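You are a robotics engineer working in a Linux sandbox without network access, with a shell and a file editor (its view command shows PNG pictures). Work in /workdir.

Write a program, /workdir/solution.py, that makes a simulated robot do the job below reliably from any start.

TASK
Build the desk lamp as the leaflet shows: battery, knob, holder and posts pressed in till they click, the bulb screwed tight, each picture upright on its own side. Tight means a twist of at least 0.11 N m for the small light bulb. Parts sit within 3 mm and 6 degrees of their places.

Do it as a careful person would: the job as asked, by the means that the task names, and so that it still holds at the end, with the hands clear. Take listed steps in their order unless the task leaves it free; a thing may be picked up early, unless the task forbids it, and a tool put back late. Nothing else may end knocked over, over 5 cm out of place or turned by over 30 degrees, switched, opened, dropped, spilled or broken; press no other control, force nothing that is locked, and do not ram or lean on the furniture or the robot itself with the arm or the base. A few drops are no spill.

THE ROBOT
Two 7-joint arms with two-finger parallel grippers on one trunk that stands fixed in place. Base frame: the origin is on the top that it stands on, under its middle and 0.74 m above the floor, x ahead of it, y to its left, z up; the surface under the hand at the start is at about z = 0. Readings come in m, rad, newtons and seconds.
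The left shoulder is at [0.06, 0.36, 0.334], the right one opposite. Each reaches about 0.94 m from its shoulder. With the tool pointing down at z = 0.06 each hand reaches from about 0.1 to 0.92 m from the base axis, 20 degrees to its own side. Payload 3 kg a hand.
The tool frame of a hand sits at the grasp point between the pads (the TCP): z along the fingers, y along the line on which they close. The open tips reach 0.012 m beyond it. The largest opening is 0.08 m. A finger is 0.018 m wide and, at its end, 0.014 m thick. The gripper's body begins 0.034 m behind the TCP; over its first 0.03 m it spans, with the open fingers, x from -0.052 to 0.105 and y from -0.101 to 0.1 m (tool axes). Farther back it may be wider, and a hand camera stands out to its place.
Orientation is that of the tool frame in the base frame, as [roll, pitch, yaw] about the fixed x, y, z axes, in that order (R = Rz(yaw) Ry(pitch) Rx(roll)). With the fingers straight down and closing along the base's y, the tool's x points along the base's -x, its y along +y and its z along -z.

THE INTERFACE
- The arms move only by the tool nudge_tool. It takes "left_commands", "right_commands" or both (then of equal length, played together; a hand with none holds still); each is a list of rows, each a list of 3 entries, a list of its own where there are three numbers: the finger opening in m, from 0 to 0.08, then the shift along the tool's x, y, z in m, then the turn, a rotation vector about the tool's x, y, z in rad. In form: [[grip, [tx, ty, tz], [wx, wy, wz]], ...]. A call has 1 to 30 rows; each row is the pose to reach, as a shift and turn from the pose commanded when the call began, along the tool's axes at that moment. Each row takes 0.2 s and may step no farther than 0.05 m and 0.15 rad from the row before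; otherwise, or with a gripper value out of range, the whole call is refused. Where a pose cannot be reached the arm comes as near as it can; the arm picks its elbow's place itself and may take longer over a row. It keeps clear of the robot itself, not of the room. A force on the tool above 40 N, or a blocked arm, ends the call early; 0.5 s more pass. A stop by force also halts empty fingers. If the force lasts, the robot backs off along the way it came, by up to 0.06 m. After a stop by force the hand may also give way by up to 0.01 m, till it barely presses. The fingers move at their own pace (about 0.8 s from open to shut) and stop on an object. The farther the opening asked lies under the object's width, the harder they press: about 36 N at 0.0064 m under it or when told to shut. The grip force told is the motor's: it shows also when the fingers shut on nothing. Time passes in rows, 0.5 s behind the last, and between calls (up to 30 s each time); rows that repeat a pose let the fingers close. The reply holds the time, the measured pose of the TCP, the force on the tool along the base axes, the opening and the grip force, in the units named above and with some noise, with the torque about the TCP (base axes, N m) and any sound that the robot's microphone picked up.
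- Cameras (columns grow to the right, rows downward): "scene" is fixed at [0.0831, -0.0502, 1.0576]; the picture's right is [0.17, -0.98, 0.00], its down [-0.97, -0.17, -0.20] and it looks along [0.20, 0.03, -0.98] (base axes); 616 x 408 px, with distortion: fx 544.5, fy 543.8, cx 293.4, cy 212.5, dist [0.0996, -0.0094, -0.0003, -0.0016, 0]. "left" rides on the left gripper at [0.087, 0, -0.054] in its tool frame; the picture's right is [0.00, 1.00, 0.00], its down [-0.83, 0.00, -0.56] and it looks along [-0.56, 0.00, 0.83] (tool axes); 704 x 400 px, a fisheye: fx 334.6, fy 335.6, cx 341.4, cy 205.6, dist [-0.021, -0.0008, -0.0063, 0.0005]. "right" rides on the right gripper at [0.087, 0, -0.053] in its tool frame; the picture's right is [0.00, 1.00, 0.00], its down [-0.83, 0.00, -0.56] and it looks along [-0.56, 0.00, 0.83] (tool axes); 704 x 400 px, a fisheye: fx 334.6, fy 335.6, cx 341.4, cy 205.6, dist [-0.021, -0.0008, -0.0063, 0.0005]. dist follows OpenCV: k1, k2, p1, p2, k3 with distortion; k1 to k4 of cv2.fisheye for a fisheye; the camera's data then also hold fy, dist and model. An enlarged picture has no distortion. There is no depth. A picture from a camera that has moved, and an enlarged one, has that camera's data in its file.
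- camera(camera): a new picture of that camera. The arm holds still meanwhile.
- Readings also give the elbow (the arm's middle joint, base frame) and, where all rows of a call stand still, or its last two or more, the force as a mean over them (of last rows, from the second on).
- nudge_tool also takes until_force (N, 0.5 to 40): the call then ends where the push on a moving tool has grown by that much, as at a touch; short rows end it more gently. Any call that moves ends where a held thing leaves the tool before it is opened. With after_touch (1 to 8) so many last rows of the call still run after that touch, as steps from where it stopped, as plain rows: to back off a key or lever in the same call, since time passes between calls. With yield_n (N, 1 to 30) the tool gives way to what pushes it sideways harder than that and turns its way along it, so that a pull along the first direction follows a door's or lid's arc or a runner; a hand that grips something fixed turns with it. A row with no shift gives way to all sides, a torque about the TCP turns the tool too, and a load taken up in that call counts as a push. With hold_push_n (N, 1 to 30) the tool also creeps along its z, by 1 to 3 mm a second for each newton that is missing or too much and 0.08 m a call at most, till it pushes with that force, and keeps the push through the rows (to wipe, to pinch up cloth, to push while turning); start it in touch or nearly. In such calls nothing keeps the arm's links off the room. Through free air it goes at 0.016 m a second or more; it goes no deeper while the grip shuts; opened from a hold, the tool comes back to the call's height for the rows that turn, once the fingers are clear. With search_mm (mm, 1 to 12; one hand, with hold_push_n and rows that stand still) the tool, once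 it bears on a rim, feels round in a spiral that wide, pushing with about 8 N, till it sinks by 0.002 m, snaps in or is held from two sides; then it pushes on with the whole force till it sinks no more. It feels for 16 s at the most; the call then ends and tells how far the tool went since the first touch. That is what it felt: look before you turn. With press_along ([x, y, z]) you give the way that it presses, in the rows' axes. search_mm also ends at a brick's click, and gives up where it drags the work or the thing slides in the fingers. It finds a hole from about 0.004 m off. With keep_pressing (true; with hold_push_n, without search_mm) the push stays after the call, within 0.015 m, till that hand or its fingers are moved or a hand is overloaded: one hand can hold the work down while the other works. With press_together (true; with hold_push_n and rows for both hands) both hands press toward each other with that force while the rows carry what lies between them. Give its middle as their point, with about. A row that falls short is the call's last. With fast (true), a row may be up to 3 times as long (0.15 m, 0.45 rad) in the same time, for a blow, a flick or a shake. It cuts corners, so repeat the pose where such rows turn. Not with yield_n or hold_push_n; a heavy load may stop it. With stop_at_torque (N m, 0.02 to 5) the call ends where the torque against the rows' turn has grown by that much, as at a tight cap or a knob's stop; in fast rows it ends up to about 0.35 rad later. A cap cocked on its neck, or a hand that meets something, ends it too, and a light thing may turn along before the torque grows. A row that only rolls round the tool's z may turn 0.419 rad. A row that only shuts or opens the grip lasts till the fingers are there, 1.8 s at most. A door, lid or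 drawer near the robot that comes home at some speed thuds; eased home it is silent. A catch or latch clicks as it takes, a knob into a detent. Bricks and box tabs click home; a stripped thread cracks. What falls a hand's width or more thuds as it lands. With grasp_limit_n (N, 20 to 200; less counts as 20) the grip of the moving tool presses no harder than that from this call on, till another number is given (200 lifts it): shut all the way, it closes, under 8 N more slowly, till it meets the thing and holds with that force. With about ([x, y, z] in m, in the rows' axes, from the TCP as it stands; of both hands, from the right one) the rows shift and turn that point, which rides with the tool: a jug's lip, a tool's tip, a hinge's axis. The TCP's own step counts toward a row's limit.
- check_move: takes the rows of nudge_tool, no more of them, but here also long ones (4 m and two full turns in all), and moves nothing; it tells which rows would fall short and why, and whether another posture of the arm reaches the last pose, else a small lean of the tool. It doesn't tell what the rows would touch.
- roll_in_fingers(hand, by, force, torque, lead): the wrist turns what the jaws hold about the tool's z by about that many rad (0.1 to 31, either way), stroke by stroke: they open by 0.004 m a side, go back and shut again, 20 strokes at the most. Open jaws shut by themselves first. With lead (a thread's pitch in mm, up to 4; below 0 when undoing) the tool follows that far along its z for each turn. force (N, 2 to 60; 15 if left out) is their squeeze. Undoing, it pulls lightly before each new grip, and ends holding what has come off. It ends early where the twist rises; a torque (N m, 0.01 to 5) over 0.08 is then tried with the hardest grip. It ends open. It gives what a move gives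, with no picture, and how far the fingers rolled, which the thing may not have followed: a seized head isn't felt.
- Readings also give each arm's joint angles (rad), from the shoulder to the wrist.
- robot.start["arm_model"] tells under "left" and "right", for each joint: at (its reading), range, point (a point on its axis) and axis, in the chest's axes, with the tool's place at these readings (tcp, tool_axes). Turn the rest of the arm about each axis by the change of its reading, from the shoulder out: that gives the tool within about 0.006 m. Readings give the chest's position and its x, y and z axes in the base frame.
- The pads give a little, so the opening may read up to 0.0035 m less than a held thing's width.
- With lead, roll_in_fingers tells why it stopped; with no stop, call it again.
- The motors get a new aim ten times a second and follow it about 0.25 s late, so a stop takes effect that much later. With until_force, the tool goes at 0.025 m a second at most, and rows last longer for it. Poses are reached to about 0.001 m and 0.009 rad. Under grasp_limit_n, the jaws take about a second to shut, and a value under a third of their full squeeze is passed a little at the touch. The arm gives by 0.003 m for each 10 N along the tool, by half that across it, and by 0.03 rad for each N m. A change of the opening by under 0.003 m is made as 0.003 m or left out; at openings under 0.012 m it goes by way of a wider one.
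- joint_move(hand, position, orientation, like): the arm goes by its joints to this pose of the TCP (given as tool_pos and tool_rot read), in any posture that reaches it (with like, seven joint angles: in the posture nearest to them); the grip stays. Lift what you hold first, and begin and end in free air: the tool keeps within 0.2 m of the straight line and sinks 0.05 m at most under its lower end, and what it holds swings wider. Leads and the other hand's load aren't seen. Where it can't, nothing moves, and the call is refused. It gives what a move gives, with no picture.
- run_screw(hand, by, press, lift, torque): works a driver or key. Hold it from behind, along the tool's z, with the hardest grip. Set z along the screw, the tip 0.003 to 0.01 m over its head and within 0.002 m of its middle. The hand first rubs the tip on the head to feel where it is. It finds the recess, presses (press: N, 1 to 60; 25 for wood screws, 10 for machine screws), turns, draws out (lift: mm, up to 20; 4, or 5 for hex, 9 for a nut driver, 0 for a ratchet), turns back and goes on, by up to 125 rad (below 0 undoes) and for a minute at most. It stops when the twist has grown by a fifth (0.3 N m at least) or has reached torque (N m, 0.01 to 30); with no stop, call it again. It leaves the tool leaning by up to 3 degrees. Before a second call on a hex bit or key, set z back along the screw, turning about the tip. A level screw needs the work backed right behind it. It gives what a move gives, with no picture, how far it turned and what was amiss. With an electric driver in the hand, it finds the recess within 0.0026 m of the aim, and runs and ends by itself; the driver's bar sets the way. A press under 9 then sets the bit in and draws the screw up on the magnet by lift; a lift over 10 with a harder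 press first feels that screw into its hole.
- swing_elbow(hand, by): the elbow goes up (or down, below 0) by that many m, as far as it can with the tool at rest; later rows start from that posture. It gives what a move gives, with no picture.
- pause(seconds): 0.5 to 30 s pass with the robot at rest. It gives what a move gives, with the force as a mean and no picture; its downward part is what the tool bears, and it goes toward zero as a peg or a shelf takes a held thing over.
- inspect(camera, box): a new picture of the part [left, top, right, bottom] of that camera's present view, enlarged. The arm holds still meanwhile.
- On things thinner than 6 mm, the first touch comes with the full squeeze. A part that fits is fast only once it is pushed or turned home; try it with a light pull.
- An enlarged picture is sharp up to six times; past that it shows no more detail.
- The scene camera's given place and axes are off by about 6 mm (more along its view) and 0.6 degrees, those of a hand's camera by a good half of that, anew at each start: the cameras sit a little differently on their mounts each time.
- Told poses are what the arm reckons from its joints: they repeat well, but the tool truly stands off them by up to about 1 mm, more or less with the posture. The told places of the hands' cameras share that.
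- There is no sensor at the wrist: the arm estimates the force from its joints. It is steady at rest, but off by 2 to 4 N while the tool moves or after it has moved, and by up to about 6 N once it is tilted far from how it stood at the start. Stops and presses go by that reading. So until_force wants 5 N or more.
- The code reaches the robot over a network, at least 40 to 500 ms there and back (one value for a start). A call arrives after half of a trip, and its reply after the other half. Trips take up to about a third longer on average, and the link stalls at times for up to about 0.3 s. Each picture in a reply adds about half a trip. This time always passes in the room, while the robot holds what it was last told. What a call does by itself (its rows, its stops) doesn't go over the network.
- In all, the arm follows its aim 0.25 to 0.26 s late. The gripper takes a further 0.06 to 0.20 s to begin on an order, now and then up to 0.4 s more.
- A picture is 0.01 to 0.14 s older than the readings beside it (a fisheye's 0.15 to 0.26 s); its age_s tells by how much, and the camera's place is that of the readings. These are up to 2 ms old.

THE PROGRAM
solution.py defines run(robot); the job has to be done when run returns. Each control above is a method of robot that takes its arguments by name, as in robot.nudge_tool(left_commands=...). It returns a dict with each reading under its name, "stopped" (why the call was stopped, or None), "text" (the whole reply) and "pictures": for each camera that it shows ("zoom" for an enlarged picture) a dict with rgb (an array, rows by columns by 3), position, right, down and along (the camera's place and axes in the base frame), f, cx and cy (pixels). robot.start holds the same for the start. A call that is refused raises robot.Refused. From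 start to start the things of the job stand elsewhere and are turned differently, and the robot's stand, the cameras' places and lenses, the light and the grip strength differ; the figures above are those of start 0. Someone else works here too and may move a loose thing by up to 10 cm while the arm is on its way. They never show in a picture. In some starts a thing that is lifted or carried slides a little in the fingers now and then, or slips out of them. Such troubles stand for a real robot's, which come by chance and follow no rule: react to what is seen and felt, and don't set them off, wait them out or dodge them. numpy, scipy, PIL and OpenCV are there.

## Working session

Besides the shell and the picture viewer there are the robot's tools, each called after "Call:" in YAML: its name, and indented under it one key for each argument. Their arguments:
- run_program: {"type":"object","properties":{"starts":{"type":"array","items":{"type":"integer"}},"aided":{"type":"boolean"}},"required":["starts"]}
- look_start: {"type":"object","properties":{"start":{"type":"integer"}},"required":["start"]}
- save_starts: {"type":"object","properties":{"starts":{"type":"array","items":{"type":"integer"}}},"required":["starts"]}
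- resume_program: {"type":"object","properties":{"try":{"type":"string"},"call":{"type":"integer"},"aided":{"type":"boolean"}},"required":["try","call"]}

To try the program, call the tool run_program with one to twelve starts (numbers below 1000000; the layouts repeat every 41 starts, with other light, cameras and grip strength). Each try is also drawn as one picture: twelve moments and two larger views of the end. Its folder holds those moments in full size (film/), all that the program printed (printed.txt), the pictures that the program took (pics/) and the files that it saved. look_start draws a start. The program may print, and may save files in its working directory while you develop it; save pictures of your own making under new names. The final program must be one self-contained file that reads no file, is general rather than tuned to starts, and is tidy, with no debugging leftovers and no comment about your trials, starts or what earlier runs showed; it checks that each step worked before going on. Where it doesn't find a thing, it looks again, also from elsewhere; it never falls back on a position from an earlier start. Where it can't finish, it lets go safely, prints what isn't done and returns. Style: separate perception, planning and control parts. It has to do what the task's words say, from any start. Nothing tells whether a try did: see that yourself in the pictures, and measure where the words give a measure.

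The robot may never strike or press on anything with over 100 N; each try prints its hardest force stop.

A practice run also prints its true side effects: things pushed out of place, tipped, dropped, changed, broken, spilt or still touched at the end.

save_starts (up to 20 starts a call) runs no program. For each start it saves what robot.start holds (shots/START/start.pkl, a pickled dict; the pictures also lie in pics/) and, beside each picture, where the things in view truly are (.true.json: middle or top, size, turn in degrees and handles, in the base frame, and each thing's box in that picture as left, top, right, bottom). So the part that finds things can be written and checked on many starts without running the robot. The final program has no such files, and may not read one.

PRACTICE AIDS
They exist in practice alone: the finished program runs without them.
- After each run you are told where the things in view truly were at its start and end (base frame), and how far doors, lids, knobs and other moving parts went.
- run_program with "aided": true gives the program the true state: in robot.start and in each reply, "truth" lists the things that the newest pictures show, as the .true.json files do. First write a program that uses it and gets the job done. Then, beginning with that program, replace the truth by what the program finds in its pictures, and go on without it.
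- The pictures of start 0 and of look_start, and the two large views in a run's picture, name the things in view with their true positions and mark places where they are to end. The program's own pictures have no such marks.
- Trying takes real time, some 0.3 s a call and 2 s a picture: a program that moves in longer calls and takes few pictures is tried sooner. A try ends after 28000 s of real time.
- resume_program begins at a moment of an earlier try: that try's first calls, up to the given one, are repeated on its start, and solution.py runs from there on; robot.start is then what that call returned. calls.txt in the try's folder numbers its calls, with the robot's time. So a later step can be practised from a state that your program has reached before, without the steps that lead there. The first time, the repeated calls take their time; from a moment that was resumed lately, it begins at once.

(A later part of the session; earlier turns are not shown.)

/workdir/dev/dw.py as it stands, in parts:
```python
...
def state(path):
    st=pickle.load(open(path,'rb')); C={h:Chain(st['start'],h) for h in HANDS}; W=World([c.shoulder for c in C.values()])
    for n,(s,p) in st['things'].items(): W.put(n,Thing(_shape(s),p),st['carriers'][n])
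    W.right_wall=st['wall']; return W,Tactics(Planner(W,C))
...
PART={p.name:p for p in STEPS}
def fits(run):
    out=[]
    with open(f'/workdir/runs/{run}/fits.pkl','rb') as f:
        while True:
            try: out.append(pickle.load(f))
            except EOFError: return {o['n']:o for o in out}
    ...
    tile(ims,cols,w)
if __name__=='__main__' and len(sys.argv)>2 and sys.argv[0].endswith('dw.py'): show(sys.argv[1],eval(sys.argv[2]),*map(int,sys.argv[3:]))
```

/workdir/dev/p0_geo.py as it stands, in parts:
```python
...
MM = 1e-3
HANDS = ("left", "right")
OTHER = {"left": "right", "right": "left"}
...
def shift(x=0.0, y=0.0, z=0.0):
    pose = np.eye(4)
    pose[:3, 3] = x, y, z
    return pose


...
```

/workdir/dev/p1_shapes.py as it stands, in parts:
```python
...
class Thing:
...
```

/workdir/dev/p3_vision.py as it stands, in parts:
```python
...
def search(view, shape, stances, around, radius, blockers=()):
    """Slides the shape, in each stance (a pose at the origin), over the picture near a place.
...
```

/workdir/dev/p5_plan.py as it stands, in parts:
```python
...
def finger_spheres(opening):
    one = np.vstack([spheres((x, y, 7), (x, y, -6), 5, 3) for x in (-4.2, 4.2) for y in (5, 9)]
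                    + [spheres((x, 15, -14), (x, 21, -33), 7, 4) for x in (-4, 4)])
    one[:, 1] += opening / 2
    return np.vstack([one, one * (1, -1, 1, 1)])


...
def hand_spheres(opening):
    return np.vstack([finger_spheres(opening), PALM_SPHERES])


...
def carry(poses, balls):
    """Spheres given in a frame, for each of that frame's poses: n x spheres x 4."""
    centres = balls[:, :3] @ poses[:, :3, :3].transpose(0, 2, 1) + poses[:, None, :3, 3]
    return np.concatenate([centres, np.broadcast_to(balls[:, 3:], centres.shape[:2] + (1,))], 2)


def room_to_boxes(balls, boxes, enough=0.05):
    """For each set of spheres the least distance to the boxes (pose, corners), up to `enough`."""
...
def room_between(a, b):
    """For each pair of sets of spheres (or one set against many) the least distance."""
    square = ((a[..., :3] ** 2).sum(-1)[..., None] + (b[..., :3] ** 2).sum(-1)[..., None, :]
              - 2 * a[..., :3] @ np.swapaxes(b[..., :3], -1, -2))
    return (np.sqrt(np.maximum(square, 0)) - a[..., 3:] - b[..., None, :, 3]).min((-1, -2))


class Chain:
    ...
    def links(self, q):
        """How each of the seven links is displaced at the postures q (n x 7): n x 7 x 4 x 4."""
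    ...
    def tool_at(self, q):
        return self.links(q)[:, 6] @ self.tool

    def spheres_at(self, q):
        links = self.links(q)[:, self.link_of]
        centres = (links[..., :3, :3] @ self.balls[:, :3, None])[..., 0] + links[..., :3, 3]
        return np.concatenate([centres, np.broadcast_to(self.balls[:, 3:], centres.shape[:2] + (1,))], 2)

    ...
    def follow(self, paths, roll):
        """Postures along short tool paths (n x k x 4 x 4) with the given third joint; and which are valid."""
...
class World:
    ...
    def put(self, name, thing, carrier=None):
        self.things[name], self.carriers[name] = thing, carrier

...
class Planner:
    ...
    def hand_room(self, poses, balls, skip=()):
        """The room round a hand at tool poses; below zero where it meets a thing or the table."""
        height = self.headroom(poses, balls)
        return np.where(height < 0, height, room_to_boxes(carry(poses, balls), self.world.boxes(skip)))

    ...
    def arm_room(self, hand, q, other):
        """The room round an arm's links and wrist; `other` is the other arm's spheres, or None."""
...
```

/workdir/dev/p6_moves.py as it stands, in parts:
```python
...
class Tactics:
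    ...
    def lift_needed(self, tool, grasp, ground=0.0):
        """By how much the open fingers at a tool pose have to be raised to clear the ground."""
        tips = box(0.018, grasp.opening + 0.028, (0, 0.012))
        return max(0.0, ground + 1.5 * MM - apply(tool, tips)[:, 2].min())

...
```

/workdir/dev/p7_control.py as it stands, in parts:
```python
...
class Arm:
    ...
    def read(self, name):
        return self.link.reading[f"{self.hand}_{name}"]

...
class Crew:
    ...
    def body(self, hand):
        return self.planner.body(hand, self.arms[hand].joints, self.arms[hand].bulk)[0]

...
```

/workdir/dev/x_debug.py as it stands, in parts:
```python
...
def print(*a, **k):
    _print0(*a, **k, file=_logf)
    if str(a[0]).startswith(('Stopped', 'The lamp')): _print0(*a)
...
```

View /workdir/tmp/a.png

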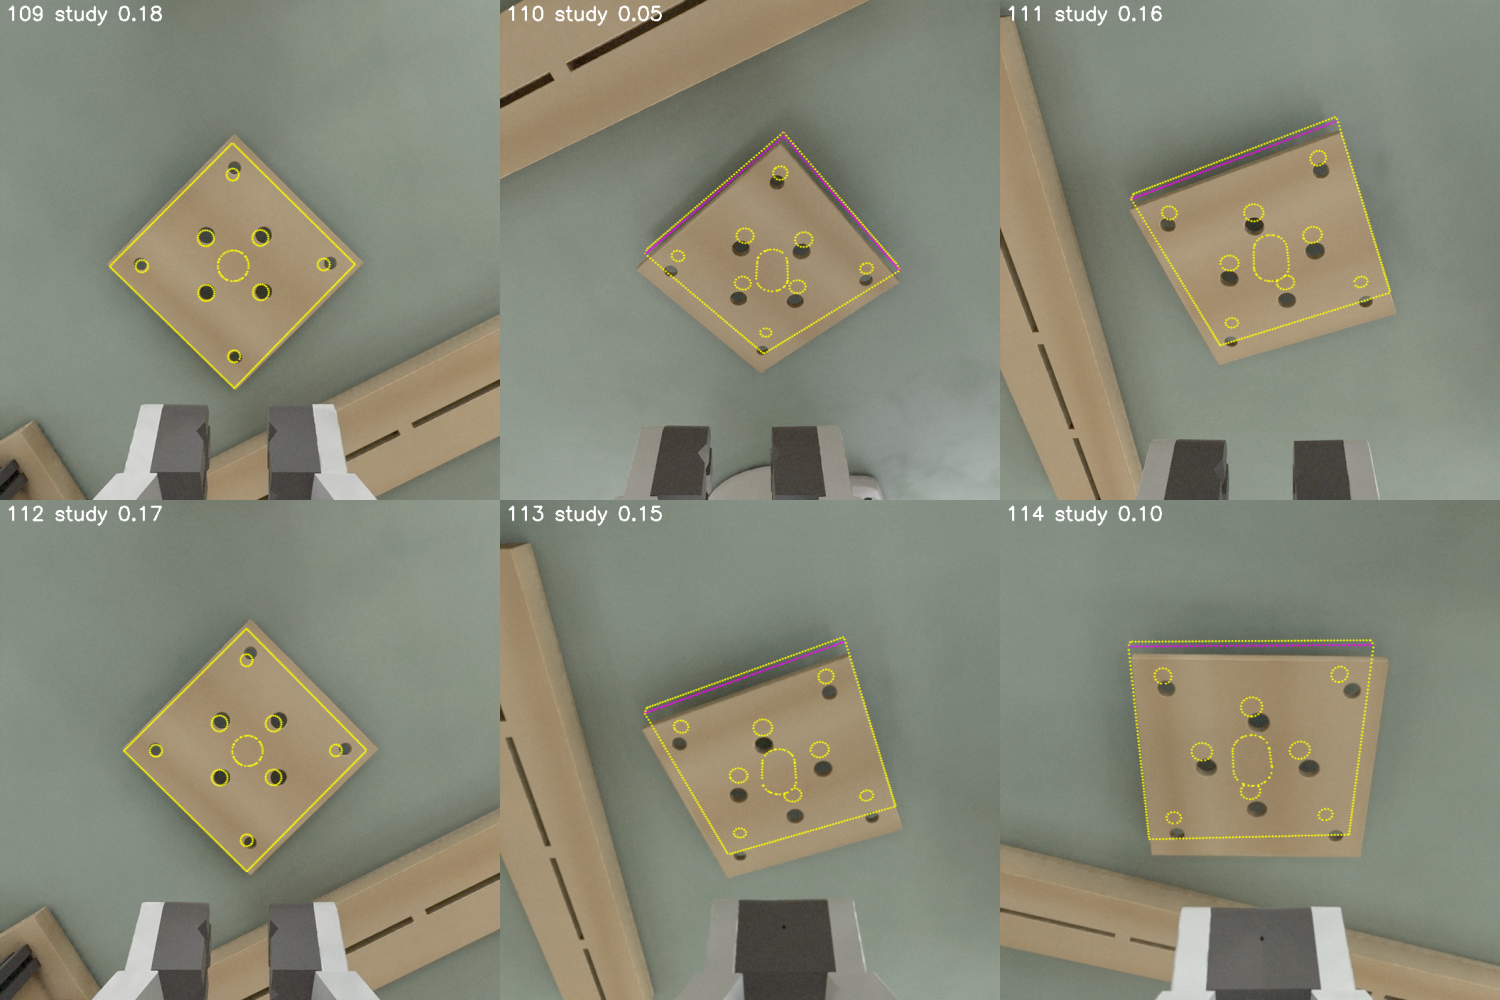

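```bash
cd /workdir/dev; cat > /tmp/a1.py <<'EOF'
exec(open('dw.py').read().split("if __name__")[0])
for run,name,pose in (('035_start49','knob',fits('035_start49')[20]['pose']),('035_start52','holder',None)):
    W,T=state(f'/workdir/runs/{run}/state_{name}.pkl'); part=PART[name]
    if pose is not None: W.put(name,Thing(part.shape,pose))
    pose=W.things[name].pose; print(run,W.things[name].middle*1e3,pose[:3,2])
    for grasp in part.grasps:
        tool=pose@grasp.pose
        if tool[2,2]>-0.8 or abs(tool[2,1])>.45: continue
        back=T.lift_needed(tool,grasp,0)/-tool[2,2]
        tool=tool@shift(z=-back)
        balls=np.vstack([hand_spheres(grasp.opening),finger_spheres(grasp.width)])
        path=np.linspace(tool@shift(z=-.06),tool,5)
        room=T.planner.hand_room(path,balls,[name]).min()
        res=[]
        for h in HANDS:
            ch=T.planner.chains[h]; r=[]
            for roll in ch.ELBOW_ROLLS:
                q,v=ch.follow(path[None,::2],roll)
                r.append('%.0f'%(1e3*T.planner.arm_room(h,q[0],T.parked[OTHER[h]]).min()) if v[0] else '-')
            res.append(' '.join(r))
        print('  z',tool[:3,2],'x',tool[:3,0],'back %.1f room %.1f'%(back*1e3,room*1e3),res)
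EOF
OMP_NUM_THREADS=1 python3 /tmp/a1.py | cut -c1-150 | head -70
```

```text
035_start49 [ 154.05 -376.74   17.08] [ 0.17  0.98 -0.03]
  z [-0.1  -0.51 -0.85] x [-0.14 -0.84  0.52] back 0.0 room -73.0 ['-75 25 -86 25 -83', '- - - - -']
  z [-0.06 -0.28 -0.96] x [-0.16 -0.94  0.28] back 0.0 room -75.2 ['- -14 - -12 -', '- - - - -']
  z [-0.01 -0.03 -1.  ] x [-0.17 -0.98  0.03] back 0.0 room -77.9 ['-95 -80 - -65 -', '- - - - -']
  z [ 0.03  0.23 -0.97] x [-0.17 -0.96 -0.23] back 0.0 room -76.9 ['- - - - -', '- - - - -']
  z [ 0.08  0.47 -0.88] x [-0.15 -0.87 -0.48] back 0.0 room -59.4 ['- - - - -', '- - - - -']
  z [-0.1  -0.51 -0.85] x [ 0.14  0.84 -0.52] back 0.0 room -69.5 ['-75 25 -86 25 -83', '- - - - -']
  z [-0.06 -0.28 -0.96] x [ 0.16  0.94 -0.28] back 0.0 room -75.2 ['-58 -14 -86 -12 -87', '- - - - -']
  z [-0.01 -0.03 -1.  ] x [ 0.17  0.98 -0.03] back 0.0 room -77.9 ['-95 -80 -110 -65 -97', '- - - - -']
  z [ 0.03  0.23 -0.97] x [0.17 0.96 0.23] back 0.0 room -76.9 ['- - - - -', '- - - - -']
  z [ 0.08  0.47 -0.88] x [0.15 0.87 0.48] back 0.0 room -66.5 ['- - - - -', '- - - - -']
035_start52 [ 198.6  -327.54   14.03] [ 0.9  -0.43 -0.  ]
  z [-0.45  0.21 -0.87] x [-0.78  0.38  0.5 ] back 2.9 room -1.1 ['-2 17 -44 25 -60', '- - - - -']
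  z [-0.24  0.11 -0.97] x [-0.87  0.42  0.26] back 1.6 room -24.1 ['-47 -29 -68 -6 -82', '- - - - -']
  z [-0. -0. -1.] x [-0.9   0.43  0.  ] back 0.0 room -24.4 ['-63 -35 -82 -11 -99', '- - - - -']
  z [ 0.23 -0.12 -0.97] x [-0.87  0.42 -0.26] back 1.6 room -39.0 ['-57 -57 -93 -57 -66', '- - - - -']
  z [ 0.45 -0.22 -0.87] x [-0.78  0.37 -0.5 ] back 2.9 room -74.1 ['-61 - -97 - -64', '- - - - -']
  z [-0.36  0.42 -0.84] x [-0.83  0.26  0.48] back 12.4 room -9.4 ['- - - - -', '- - - - -']
  z [-0.13  0.33 -0.93] x [-0.9   0.36  0.25] back 10.1 room -32.7 ['-68 -58 -80 -48 -95', '- - - - -']
  z [ 0.11  0.23 -0.97] x [-0.9   0.43  0.  ] back 7.8 room -47.6 ['-97 -89 -113 -80 -103', '- - - - -']
  z [ 0.34  0.11 -0.93] x [-0.84  0.48 -0.25] back 10.1 room -73.2 ['-90 -90 -90 -90 -90', '- - - - -']
  z [ 0.55 -0.02 -0.84] x [-0.72  0.49 -0.48] back 12.4 room -85.5 ['-63 -69 -90 -70 -59', '- - - - -']
  z [-0.55  0.01 -0.83] x [ 0.72 -0.5  -0.48] back 12.8 room -16.3 ['8 28 -51 6 -68', '- - - - -']
  z [-0.34 -0.12 -0.93] x [ 0.84 -0.48 -0.25] back 10.5 room 9.7 ['-22 2 -53 22 -64', '- - - - -']
  z [-0.12 -0.24 -0.96] x [ 0.9  -0.43 -0.  ] back 8.2 room 12.7 ['-42 14 -71 35 -85', '- - - - -']
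  z [ 0.12 -0.34 -0.93] x [ 0.9  -0.36  0.25] back 10.4 room -13.5 ['-15 -1 -95 -1 -64', '- - - - -']
  z [ 0.35 -0.42 -0.84] x [ 0.84 -0.26  0.48] back 12.8 room -47.9 ['-12 -8 - -8 -59', '- - - - -']
  z [-0.45  0.21 -0.87] x [ 0.78 -0.38 -0.5 ] back 2.9 room -4.5 ['-2 17 -44 25 -60', '- - - - -']
  z [-0.24  0.11 -0.97] x [ 0.87 -0.42 -0.26] back 1.6 room 17.6 ['-47 -29 -68 -6 -82', '- - - - -']
  z [-0. -0. -1.] x [ 0.9  -0.43 -0.  ] back 0.0 room 3.0 ['-63 -35 -82 -11 -99', '- - - - -']
  z [ 0.23 -0.12 -0.97] x [ 0.87 -0.42  0.26] back 1.6 room -39.0 ['-57 -57 -93 -57 -65', '- - - - -']
  z [ 0.45 -0.22 -0.87] x [ 0.78 -0.37  0.5 ] back 2.9 room -74.1 ['-61 -61 -97 -61 -64', '- - - - -']
  z [-0.36  0.42 -0.84] x [ 0.83 -0.26 -0.48] back 12.4 room 20.5 ['- - - - -', '- - - - -']
  z [-0.13  0.33 -0.93] x [ 0.9  -0.36 -0.25] back 10.1 room 14.4 ['-68 -58 -80 -48 -95', '- - - - -']
  z [ 0.11  0.23 -0.97] x [ 0.9  -0.43 -0.  ] back 7.8 room -13.8 ['-97 -89 -113 -80 -103', '- - - - -']
  z [ 0.34  0.11 -0.93] x [ 0.84 -0.48  0.25] back 10.1 room -73.2 ['-90 -90 -90 -90 -90', '- - - - -']
  z [ 0.55 -0.02 -0.84] x [ 0.72 -0.49  0.48] back 12.4 room -85.5 ['-63 -69 -90 -70 -59', '- - - - -']
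  z [-0.55  0.01 -0.83] x [-0.72  0.5   0.48] back 12.8 room -16.3 ['8 27 -51 6 -68', '- - - - -']
  z [-0.34 -0.12 -0.93] x [-0.84  0.48  0.25] back 10.5 room -5.5 ['-22 2 -53 22 -64', '- - - - -']
  z [-0.12 -0.24 -0.96] x [-0.9   0.43  0.  ] back 8.2 room -9.5 ['-42 14 -71 35 -85', '- - - - -']
  z [ 0.12 -0.34 -0.93] x [-0.9   0.36 -0.25] back 10.4 room -13.5 ['-15 -1 -96 -1 -64', '- - - - -']
  z [ 0.35 -0.42 -0.84] x [-0.84  0.26 -0.48] back 12.8 room -47.9 ['- - - - -59', '- - - - -']
  z [-0.45  0.21 -0.87] x [-0.78  0.38  0.5 ] back 2.9 room 1.4 ['4 28 -32 21 -41', '- - - - -']
  z [-0.24  0.11 -0.97] x [-0.87  0.42  0.26] back 1.6 room -12.4 ['-36 -19 -64 1 -78', '- - - - -']
  z [-0. -0. -1.] x [-0.9   0.43  0.  ] back 0.0 room -26.9 ['-61 -33 -84 -9 -103', '- - - - -']
  z [ 0.23 -0.12 -0.97] x [-0.87  0.42 -0.26] back 1.6 room -34.0 ['-47 -47 -88 -47 -75', '- - - - -']
  z [ 0.45 -0.22 -0.87] x [-0.78  0.37 -0.5 ] back 2.9 room -62.4 ['-63 - -94 - -63', '- - - - -']
  z [-0.36  0.42 -0.84] x [-0.83  0.26  0.48] back 12.4 room 2.3 ['- - - - -', '- - - - -']
  z [-0.13  0.33 -0.93] x [-0.9   0.36  0.25] back 10.1 room -21.0 ['- - - - -', '- - - - -']
  z [ 0.11  0.23 -0.97] x [-0.9   0.43  0.  ] back 7.8 room -43.0 ['-95 -82 -115 -74 -108', '- - - - -']
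  z [ 0.34  0.11 -0.93] x [-0.84  0.48 -0.25] back 10.1 room -62.8 ['-81 -81 -81 -81 -81', '- - - - -']
  z [ 0.55 -0.02 -0.84] x [-0.72  0.49 -0.48] back 12.4 room -75.9 ['-62 -65 -86 -66 -61', '- - - - -']
  z [-0.55  0.01 -0.83] x [ 0.72 -0.5  -0.48] back 12.8 room -23.0 ['13 22 -42 3 -68', '- - - - -']
  z [-0.34 -0.12 -0.93] x [ 0.84 -0.48 -0.25] back 10.5 room 9.7 ['-14 9 -56 17 -60', '- - - - -']
  z [-0.12 -0.24 -0.96] x [ 0.9  -0.43 -0.  ] back 8.2 room 11.1 ['-40 14 -65 28 -80', '- - - - -']
  z [ 0.12 -0.34 -0.93] x [ 0.9  -0.36  0.25] back 10.5 room -1.8 ['-14 5 -95 5 -69', '- - - - -']
  z [ 0.35 -0.42 -0.84] x [ 0.84 -0.26  0.48] back 12.8 room -43.4 ['-10 -10 - -10 -63', '- - - - -']
  z [-0.45  0.21 -0.87] x [ 0.78 -0.38 -0.5 ] back 2.9 room -4.5 ['4 28 -32 21 -41', '- - - - -']
  z [-0.24  0.11 -0.97] x [ 0.87 -0.42 -0.26] back 1.6 room 22.4 ['-36 -19 -64 1 -78', '- - - - -']
  z [-0. -0. -1.] x [ 0.9  -0.43 -0.  ] back 0.0 room 14.8 ['-61 -33 -84 -9 -103', '- - - - -']
  z [ 0.23 -0.12 -0.97] x [ 0.87 -0.42  0.26] back 1.6 room -34.0 ['-47 -47 -88 -47 -75', '- - - - -']
  z [ 0.45 -0.22 -0.87] x [ 0.78 -0.37  0.5 ] back 2.9 room -62.4 ['-63 -63 -94 -63 -63', '- - - - -']
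  z [-0.36  0.42 -0.84] x [ 0.83 -0.26 -0.48] back 12.4 room 22.6 ['- - - - -', '- - - - -']
  z [-0.13  0.33 -0.93] x [ 0.9  -0.36 -0.25] back 10.1 room 26.1 ['- - - - -', '- - - - -']
  z [ 0.11  0.23 -0.97] x [ 0.9  -0.43 -0.  ] back 7.8 room -2.1 ['-95 -82 -115 -74 -108', '- - - - -']
  z [ 0.34  0.11 -0.93] x [ 0.84 -0.48  0.25] back 10.1 room -62.8 ['-81 -81 -81 -81 -81', '- - - - -']
  z [ 0.55 -0.02 -0.84] x [ 0.72 -0.49  0.48] back 12.4 room -75.9 ['-62 -65 -86 -66 -61', '- - - - -']
  z [-0.55  0.01 -0.83] x [-0.72  0.5   0.48] back 12.8 room -23.0 ['13 22 -42 3 -68', '- - - - -']
  z [-0.34 -0.12 -0.93] x [-0.84  0.48  0.25] back 10.5 room 1.4 ['-14 9 -56 16 -60', '- - - - -']
  z [-0.12 -0.24 -0.96] x [-0.9   0.43  0.  ] back 8.2 room -13.8 ['-40 14 -65 28 -80', '- - - - -']
```

View /workdir/runs/035_start52/film.png

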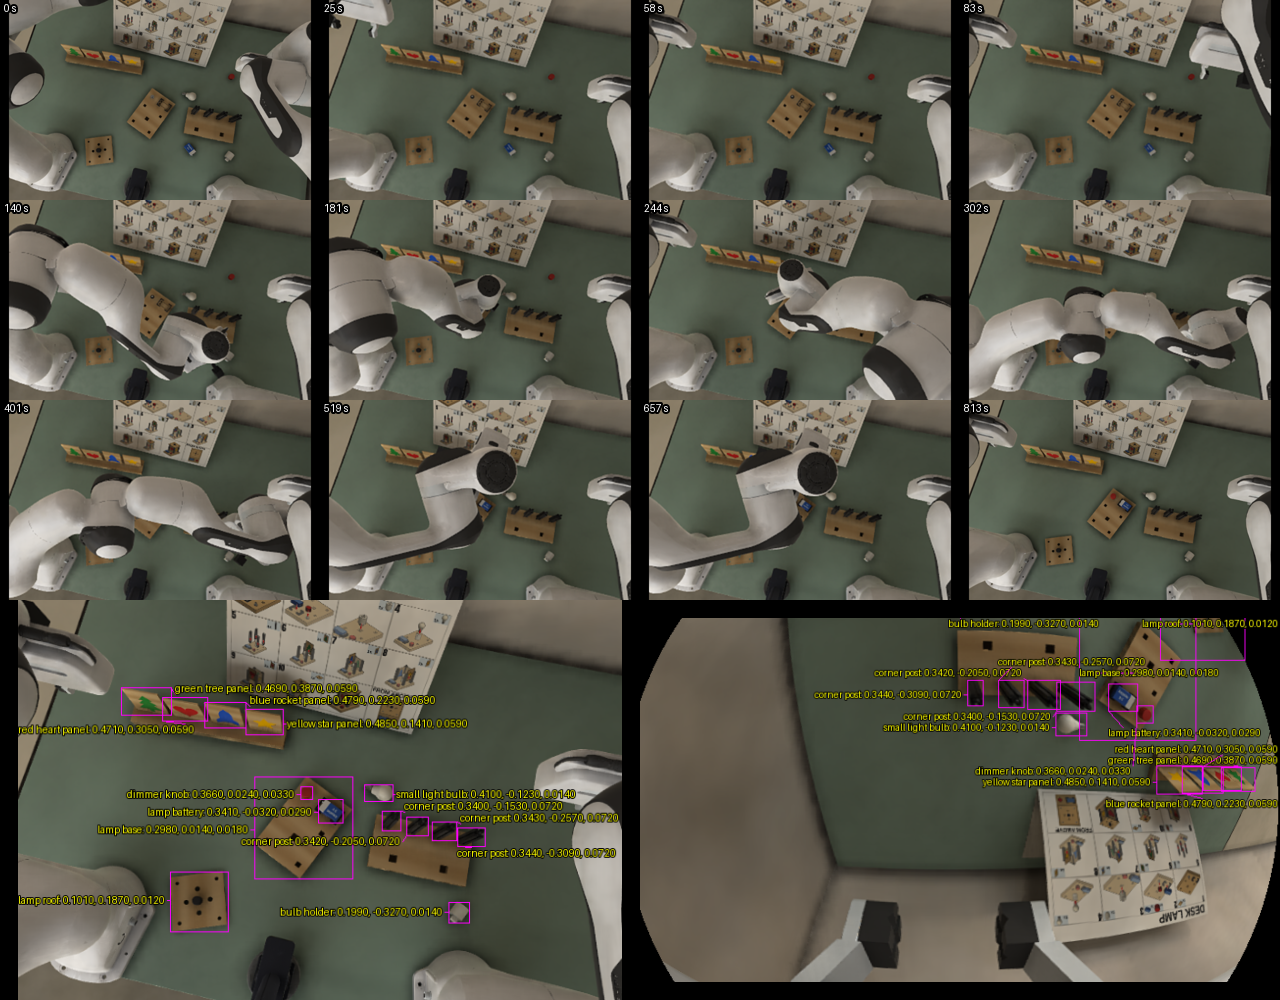

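```bash
cd /workdir/dev; cat > /tmp/a2.py <<'EOF'
exec(open('dw.py').read().split("if __name__")[0])
import re
W,T=state('/workdir/runs/035_start52/state_holder.pkl')
seen=set()
for f in sorted(glob.glob('/workdir/runs/0[23]*/texts.txt')):
    txt=open(f).read()
    if "robot's body" not in txt: continue
    for blk in txt.split('--- ')[1:]:
        m=re.search(r"(left|right) hand out of reach.*robot's body; short by ([\d.]+)",blk)
        if not m: continue
        h=m[1]; q=np.array(eval(re.search(h+r"_joint angles: (.*)",blk)[1])); qo=np.array(eval(re.search(OTHER[h]+r"_joint angles: (.*)",blk)[1])); w=float(re.search(h+r"_grip_width: (.*)",blk)[1])
        key=(h,)+tuple(q.round(1))
        if key in seen: continue
        seen.add(key)
        ch=T.planner.chains[h]; tool=ch.tool_at(q)[0]; links=ch.spheres_at(q)[0]; hand=carry(tool[None],hand_spheres(w))[0]; other=T.planner.body(OTHER[h],qo,hand_spheres(.08))[0]
        mounts=[(np.eye(4),b*MM) for b in W.mounts]
        print(f.split('/')[3],blk.split()[0],h,tool[:3,3]*1e3,'z',tool[:3,2],'x',tool[:3,0],'q',q)
        print('    hand-mounts',[int(1e3*room_to_boxes(hand[None],[m],.2)[0]) for m in mounts],'hand-other %d'%(1e3*room_between(hand,other)))
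        for l in range(1,5):
            s=links[ch.link_of==l]; print('    link',l,[int(1e3*room_to_boxes(s[None],[m],.2)[0]) for m in mounts],'other %d'%(1e3*room_between(s,other)))
EOF
OMP_NUM_THREADS=1 python3 /tmp/a2.py | cut -c1-190 | head -80; cat x_probe.py
```

```text
020_start1 329 right [233.37  77.09  84.96] z [ 0.    0.01 -1.  ] x [0.06 1.   0.01] q [ 2.46  0.73 -1.16  2.4   1.12  0.75  2.07]
    hand-mounts [90, 59, 110, 200, 163, 136, 151, 200, 200, 200] hand-other 161
    link 1 [200, 200, 151, 200, 200, 200, 200, 200, 171, 21] other 426
    link 2 [200, 200, 48, 127, 200, 200, 200, 200, 200, 200] other 322
    link 3 [200, 200, -68, 163, 200, 200, 200, 200, 200, 200] other 185
    link 4 [155, 113, -55, 200, 200, 161, 124, 200, 200, 200] other 64
020_start1 334 right [233.53  76.28  84.67] z [ 0.  0. -1.] x [0.07 1.   0.  ] q [ 2.47  0.75 -1.17  2.4   1.13  0.76  2.07]
    hand-mounts [90, 59, 110, 200, 163, 137, 152, 200, 200, 200] hand-other 162
    link 1 [200, 200, 150, 200, 200, 200, 200, 200, 170, 20] other 425
    link 2 [200, 200, 48, 129, 200, 200, 200, 200, 200, 200] other 322
    link 3 [200, 200, -70, 166, 200, 200, 200, 200, 200, 200] other 184
    link 4 [155, 113, -55, 200, 200, 160, 124, 200, 200, 200] other 64
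020_start1 340 right [233.41  76.06  83.7 ] z [ 0.  0. -1.] x [0.07 1.   0.  ] q [ 2.47  0.75 -1.17  2.4   1.13  0.76  2.07]
    hand-mounts [89, 59, 110, 200, 163, 137, 152, 200, 200, 200] hand-other 162
    link 1 [200, 200, 150, 200, 200, 200, 200, 200, 170, 20] other 424
    link 2 [200, 200, 48, 130, 200, 200, 200, 200, 200, 200] other 322
    link 3 [200, 200, -70, 167, 200, 200, 200, 200, 200, 200] other 184
    link 4 [154, 112, -55, 200, 200, 160, 124, 200, 200, 200] other 64
023_start4 959 right [213.96 294.46 118.82] z [ 0.  0. -1.] x [0.79 0.61 0.  ] q [ 0.61  0.9   0.89  1.67 -0.82  0.99 -2.  ]
    hand-mounts [200, 200, 200, 200, 103, 17, 17, 200, 200, 200] hand-other 37
    link 1 [200, 200, 200, 200, 200, 200, 200, 200, 161, 11] other 402
    link 2 [200, 200, 140, 200, 200, 200, 200, 200, 200, 198] other 292
    link 3 [200, 200, 169, 200, 200, 200, 200, 200, 200, 200] other 135
    link 4 [200, 200, 127, 200, 200, 141, 57, 200, 200, 200] other 12
023_start4 963 right [215.08 294.44 118.01] z [ 0.  0. -1.] x [-0.79 -0.61 -0.  ] q [ 0.62  0.89  0.87  1.67 -0.8   0.98  1.13]
    hand-mounts [200, 197, 200, 200, 103, 17, 18, 200, 200, 200] hand-other 39
    link 1 [200, 200, 200, 200, 200, 200, 200, 200, 162, 12] other 400
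    link 2 [200, 200, 136, 200, 200, 200, 200, 200, 200, 199] other 290
    link 3 [200, 200, 167, 200, 200, 200, 200, 200, 200, 200] other 134
    link 4 [200, 200, 126, 200, 200, 140, 56, 200, 200, 200] other 11
027_start11 158 left [ 199.79 -308.26   99.97] z [-0.11 -0.24 -0.96] x [ 0.9  -0.44  0.  ] q [ 0.59  0.88  0.81  1.8  -0.75  0.58 -1.84]
    hand-mounts [200, 200, 200, 200, 200, 200, 200, 86, 25, 26] hand-other 53
    link 1 [200, 200, 200, 200, 200, 163, 13, 200, 200, 200] other 404
    link 2 [200, 200, 144, 200, 200, 200, 200, 200, 200, 200] other 294
    link 3 [200, 200, 171, 200, 200, 200, 200, 200, 200, 200] other 160
    link 4 [185, 155, 117, 200, 200, 200, 200, 200, 125, 85] other 45
027_start11 161 left [ 199.07 -308.85  100.33] z [-0.11 -0.24 -0.96] x [ 0.9  -0.44  0.  ] q [ 0.49  0.99  0.95  1.78 -0.95  0.68 -1.74]
    hand-mounts [200, 200, 200, 200, 200, 200, 200, 86, 24, 25] hand-other 53
    link 1 [200, 200, 200, 200, 200, 155, 5, 200, 200, 200] other 422
    link 2 [200, 200, 178, 200, 200, 200, 193, 200, 200, 200] other 311
    link 3 [200, 200, 193, 200, 200, 200, 200, 200, 200, 200] other 169
    link 4 [185, 154, 126, 200, 200, 200, 200, 200, 129, 92] other 55
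027_start11 173 left [ 215.98 -335.08   36.67] z [-0.45  0.22 -0.87] x [-0.78  0.38  0.5 ] q [ 1.01  1.26  0.48  0.89 -0.09  1.41  0.84]
    hand-mounts [200, 200, 200, 200, 200, 200, 200, 60, 20, 26] hand-other 135
    link 1 [200, 200, 133, 200, 200, 136, -13, 200, 200, 200] other 326
    link 2 [200, 190, 53, 200, 200, 200, 177, 200, 200, 200] other 214
    link 3 [200, 200, 147, 200, 200, 200, 200, 200, 200, 155] other 124
    link 4 [200, 200, 185, 200, 200, 200, 200, 200, 96, 36] other 40
027_start11 209 left [ 193.62 -323.46   30.58] z [-0.34 -0.13 -0.93] x [ 0.84 -0.49 -0.24] q [ 1.2   0.88  0.14  1.57  0.42  0.71 -2.66]
    hand-mounts [200, 200, 200, 200, 200, 200, 200, 41, 25, 31] hand-other 114
    link 1 [200, 200, 106, 200, 200, 163, 13, 200, 200, 200] other 344
    link 2 [200, 200, 11, 200, 200, 200, 200, 200, 200, 200] other 246
    link 3 [200, 200, 80, 200, 200, 200, 200, 200, 200, 154] other 100
    link 4 [200, 190, 119, 200, 200, 200, 200, 160, 55, -16] other -7
028_start13 109 left [ 219.41 -303.88  108.86] z [-0. -0. -1.] x [ 0.87 -0.5  -0.  ] q [ 0.58  1.    0.96  1.61 -0.93  1.04 -1.84]
    hand-mounts [200, 200, 200, 200, 200, 200, 200, 99, 28, 31] hand-other 44
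    link 1 [200, 200, 200, 200, 200, 155, 5, 200, 200, 200] other 407
    link 2 [200, 200, 154, 200, 200, 200, 191, 200, 200, 200] other 296
    link 3 [200, 200, 183, 200, 200, 200, 200, 200, 200, 200] other 137
    link 4 [200, 200, 140, 200, 200, 200, 200, 200, 130, 51] other 13
035_start52 160 left [ 216.09 -334.28   37.48] z [-0.45  0.21 -0.87] x [-0.78  0.38  0.49] q [ 1.03  1.23  0.43  0.92 -0.04  1.39  0.82]
    hand-mounts [200, 200, 200, 200, 200, 200, 200, 60, 21, 27] hand-other 135
    link 1 [200, 200, 129, 200, 200, 138, -11, 200, 200, 200] other 326
    link 2 [200, 196, 50, 200, 200, 200, 178, 200, 200, 200] other 214
    link 3 [200, 200, 142, 200, 200, 200, 200, 200, 200, 153] other 123
    link 4 [200, 200, 184, 200, 200, 200, 200, 200, 96, 36] other 39
035_start52 206 left [ 200.53 -307.49  102.22] z [-0.11 -0.24 -0.97] x [ 0.9  -0.44  0.  ] q [ 0.58  0.88  0.82  1.8  -0.76  0.59 -1.84]
    hand-mounts [200, 200, 200, 200, 200, 200, 200, 88, 26, 26] hand-other 54
    link 1 [200, 200, 200, 200, 200, 163, 13, 200, 200, 200] other 407
    link 2 [200, 200, 146, 200, 200, 200, 200, 200, 200, 200] other 297
    link 3 [200, 200, 173, 200, 200, 200, 200, 200, 200, 200] other 161
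    link 4 [186, 156, 118, 200, 200, 200, 200, 200, 127, 86] other 46


def _probe(self, feel):
    arm = self.arm
    def one(dx, dy, yaw=0.0):
        self.aside = shift(dx * MM, dy * MM) @ turn(z=yaw)
        arm.home_in(self.over(0.011), arm.load.pose[:3, 3])
        at = step_of(inv(self.place) @ arm.held.pose)
        stopped = arm.play([self.over(h) for h in np.arange(0.0105, 0.002, -0.0007)], until_force=6.0)
        arm.link.rest()
        end = step_of(inv(self.place) @ arm.held.pose)
        print('PROBE aim %.1f %.1f at' % (dx, dy), at * 1e3, 'end', end[:3] * 1e3, 'stop', stopped, 'clicked', self.clicked)
        push = shift(z=-0.0018) @ arm.pose
        arm.aim = arm.pose
        rows = [shift(*self.place[:3, :3] @ (-dx * MM * k / 16, 0.002 * math.sin(k * math.pi / 8), 0)) @ push for k in range(17)]
        arm.play([push, push] + rows); arm.link.rest()
        print('PROBE rubbed', step_of(inv(self.place) @ arm.held.pose)[:3] * 1e3, 'F', arm.read('force'))
        arm.glide(shift(z=0.017 - self.proud) @ arm.aim, 0.003)
        before = self.place
        self.scout.locate(arm.hand, 'base'); self.scout.gauge(arm.hand)
        print('PROBE      base moved', step_of(inv(before) @ self.place)[[0, 1, 5]] * 1e3)
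    for p in PROBES:
        one(*p)
        if self.clicked: break
    raise _Done
PROBES = [(.8, -1.5), (.8, -1), (.8, 0), (.8, 1), (.8, 1.5), (.8, 1, .015), (.8, -1, .02), (.8, 0, .03), (.8, 0, -.03), (2.4, 1), (-1, 1), (-1, -1)]
Fitting.insert = _probe
class _Done(Exception): pass
_run1 = run
def run(robot):
    try: _run1(robot)
    except _Done: pass
```

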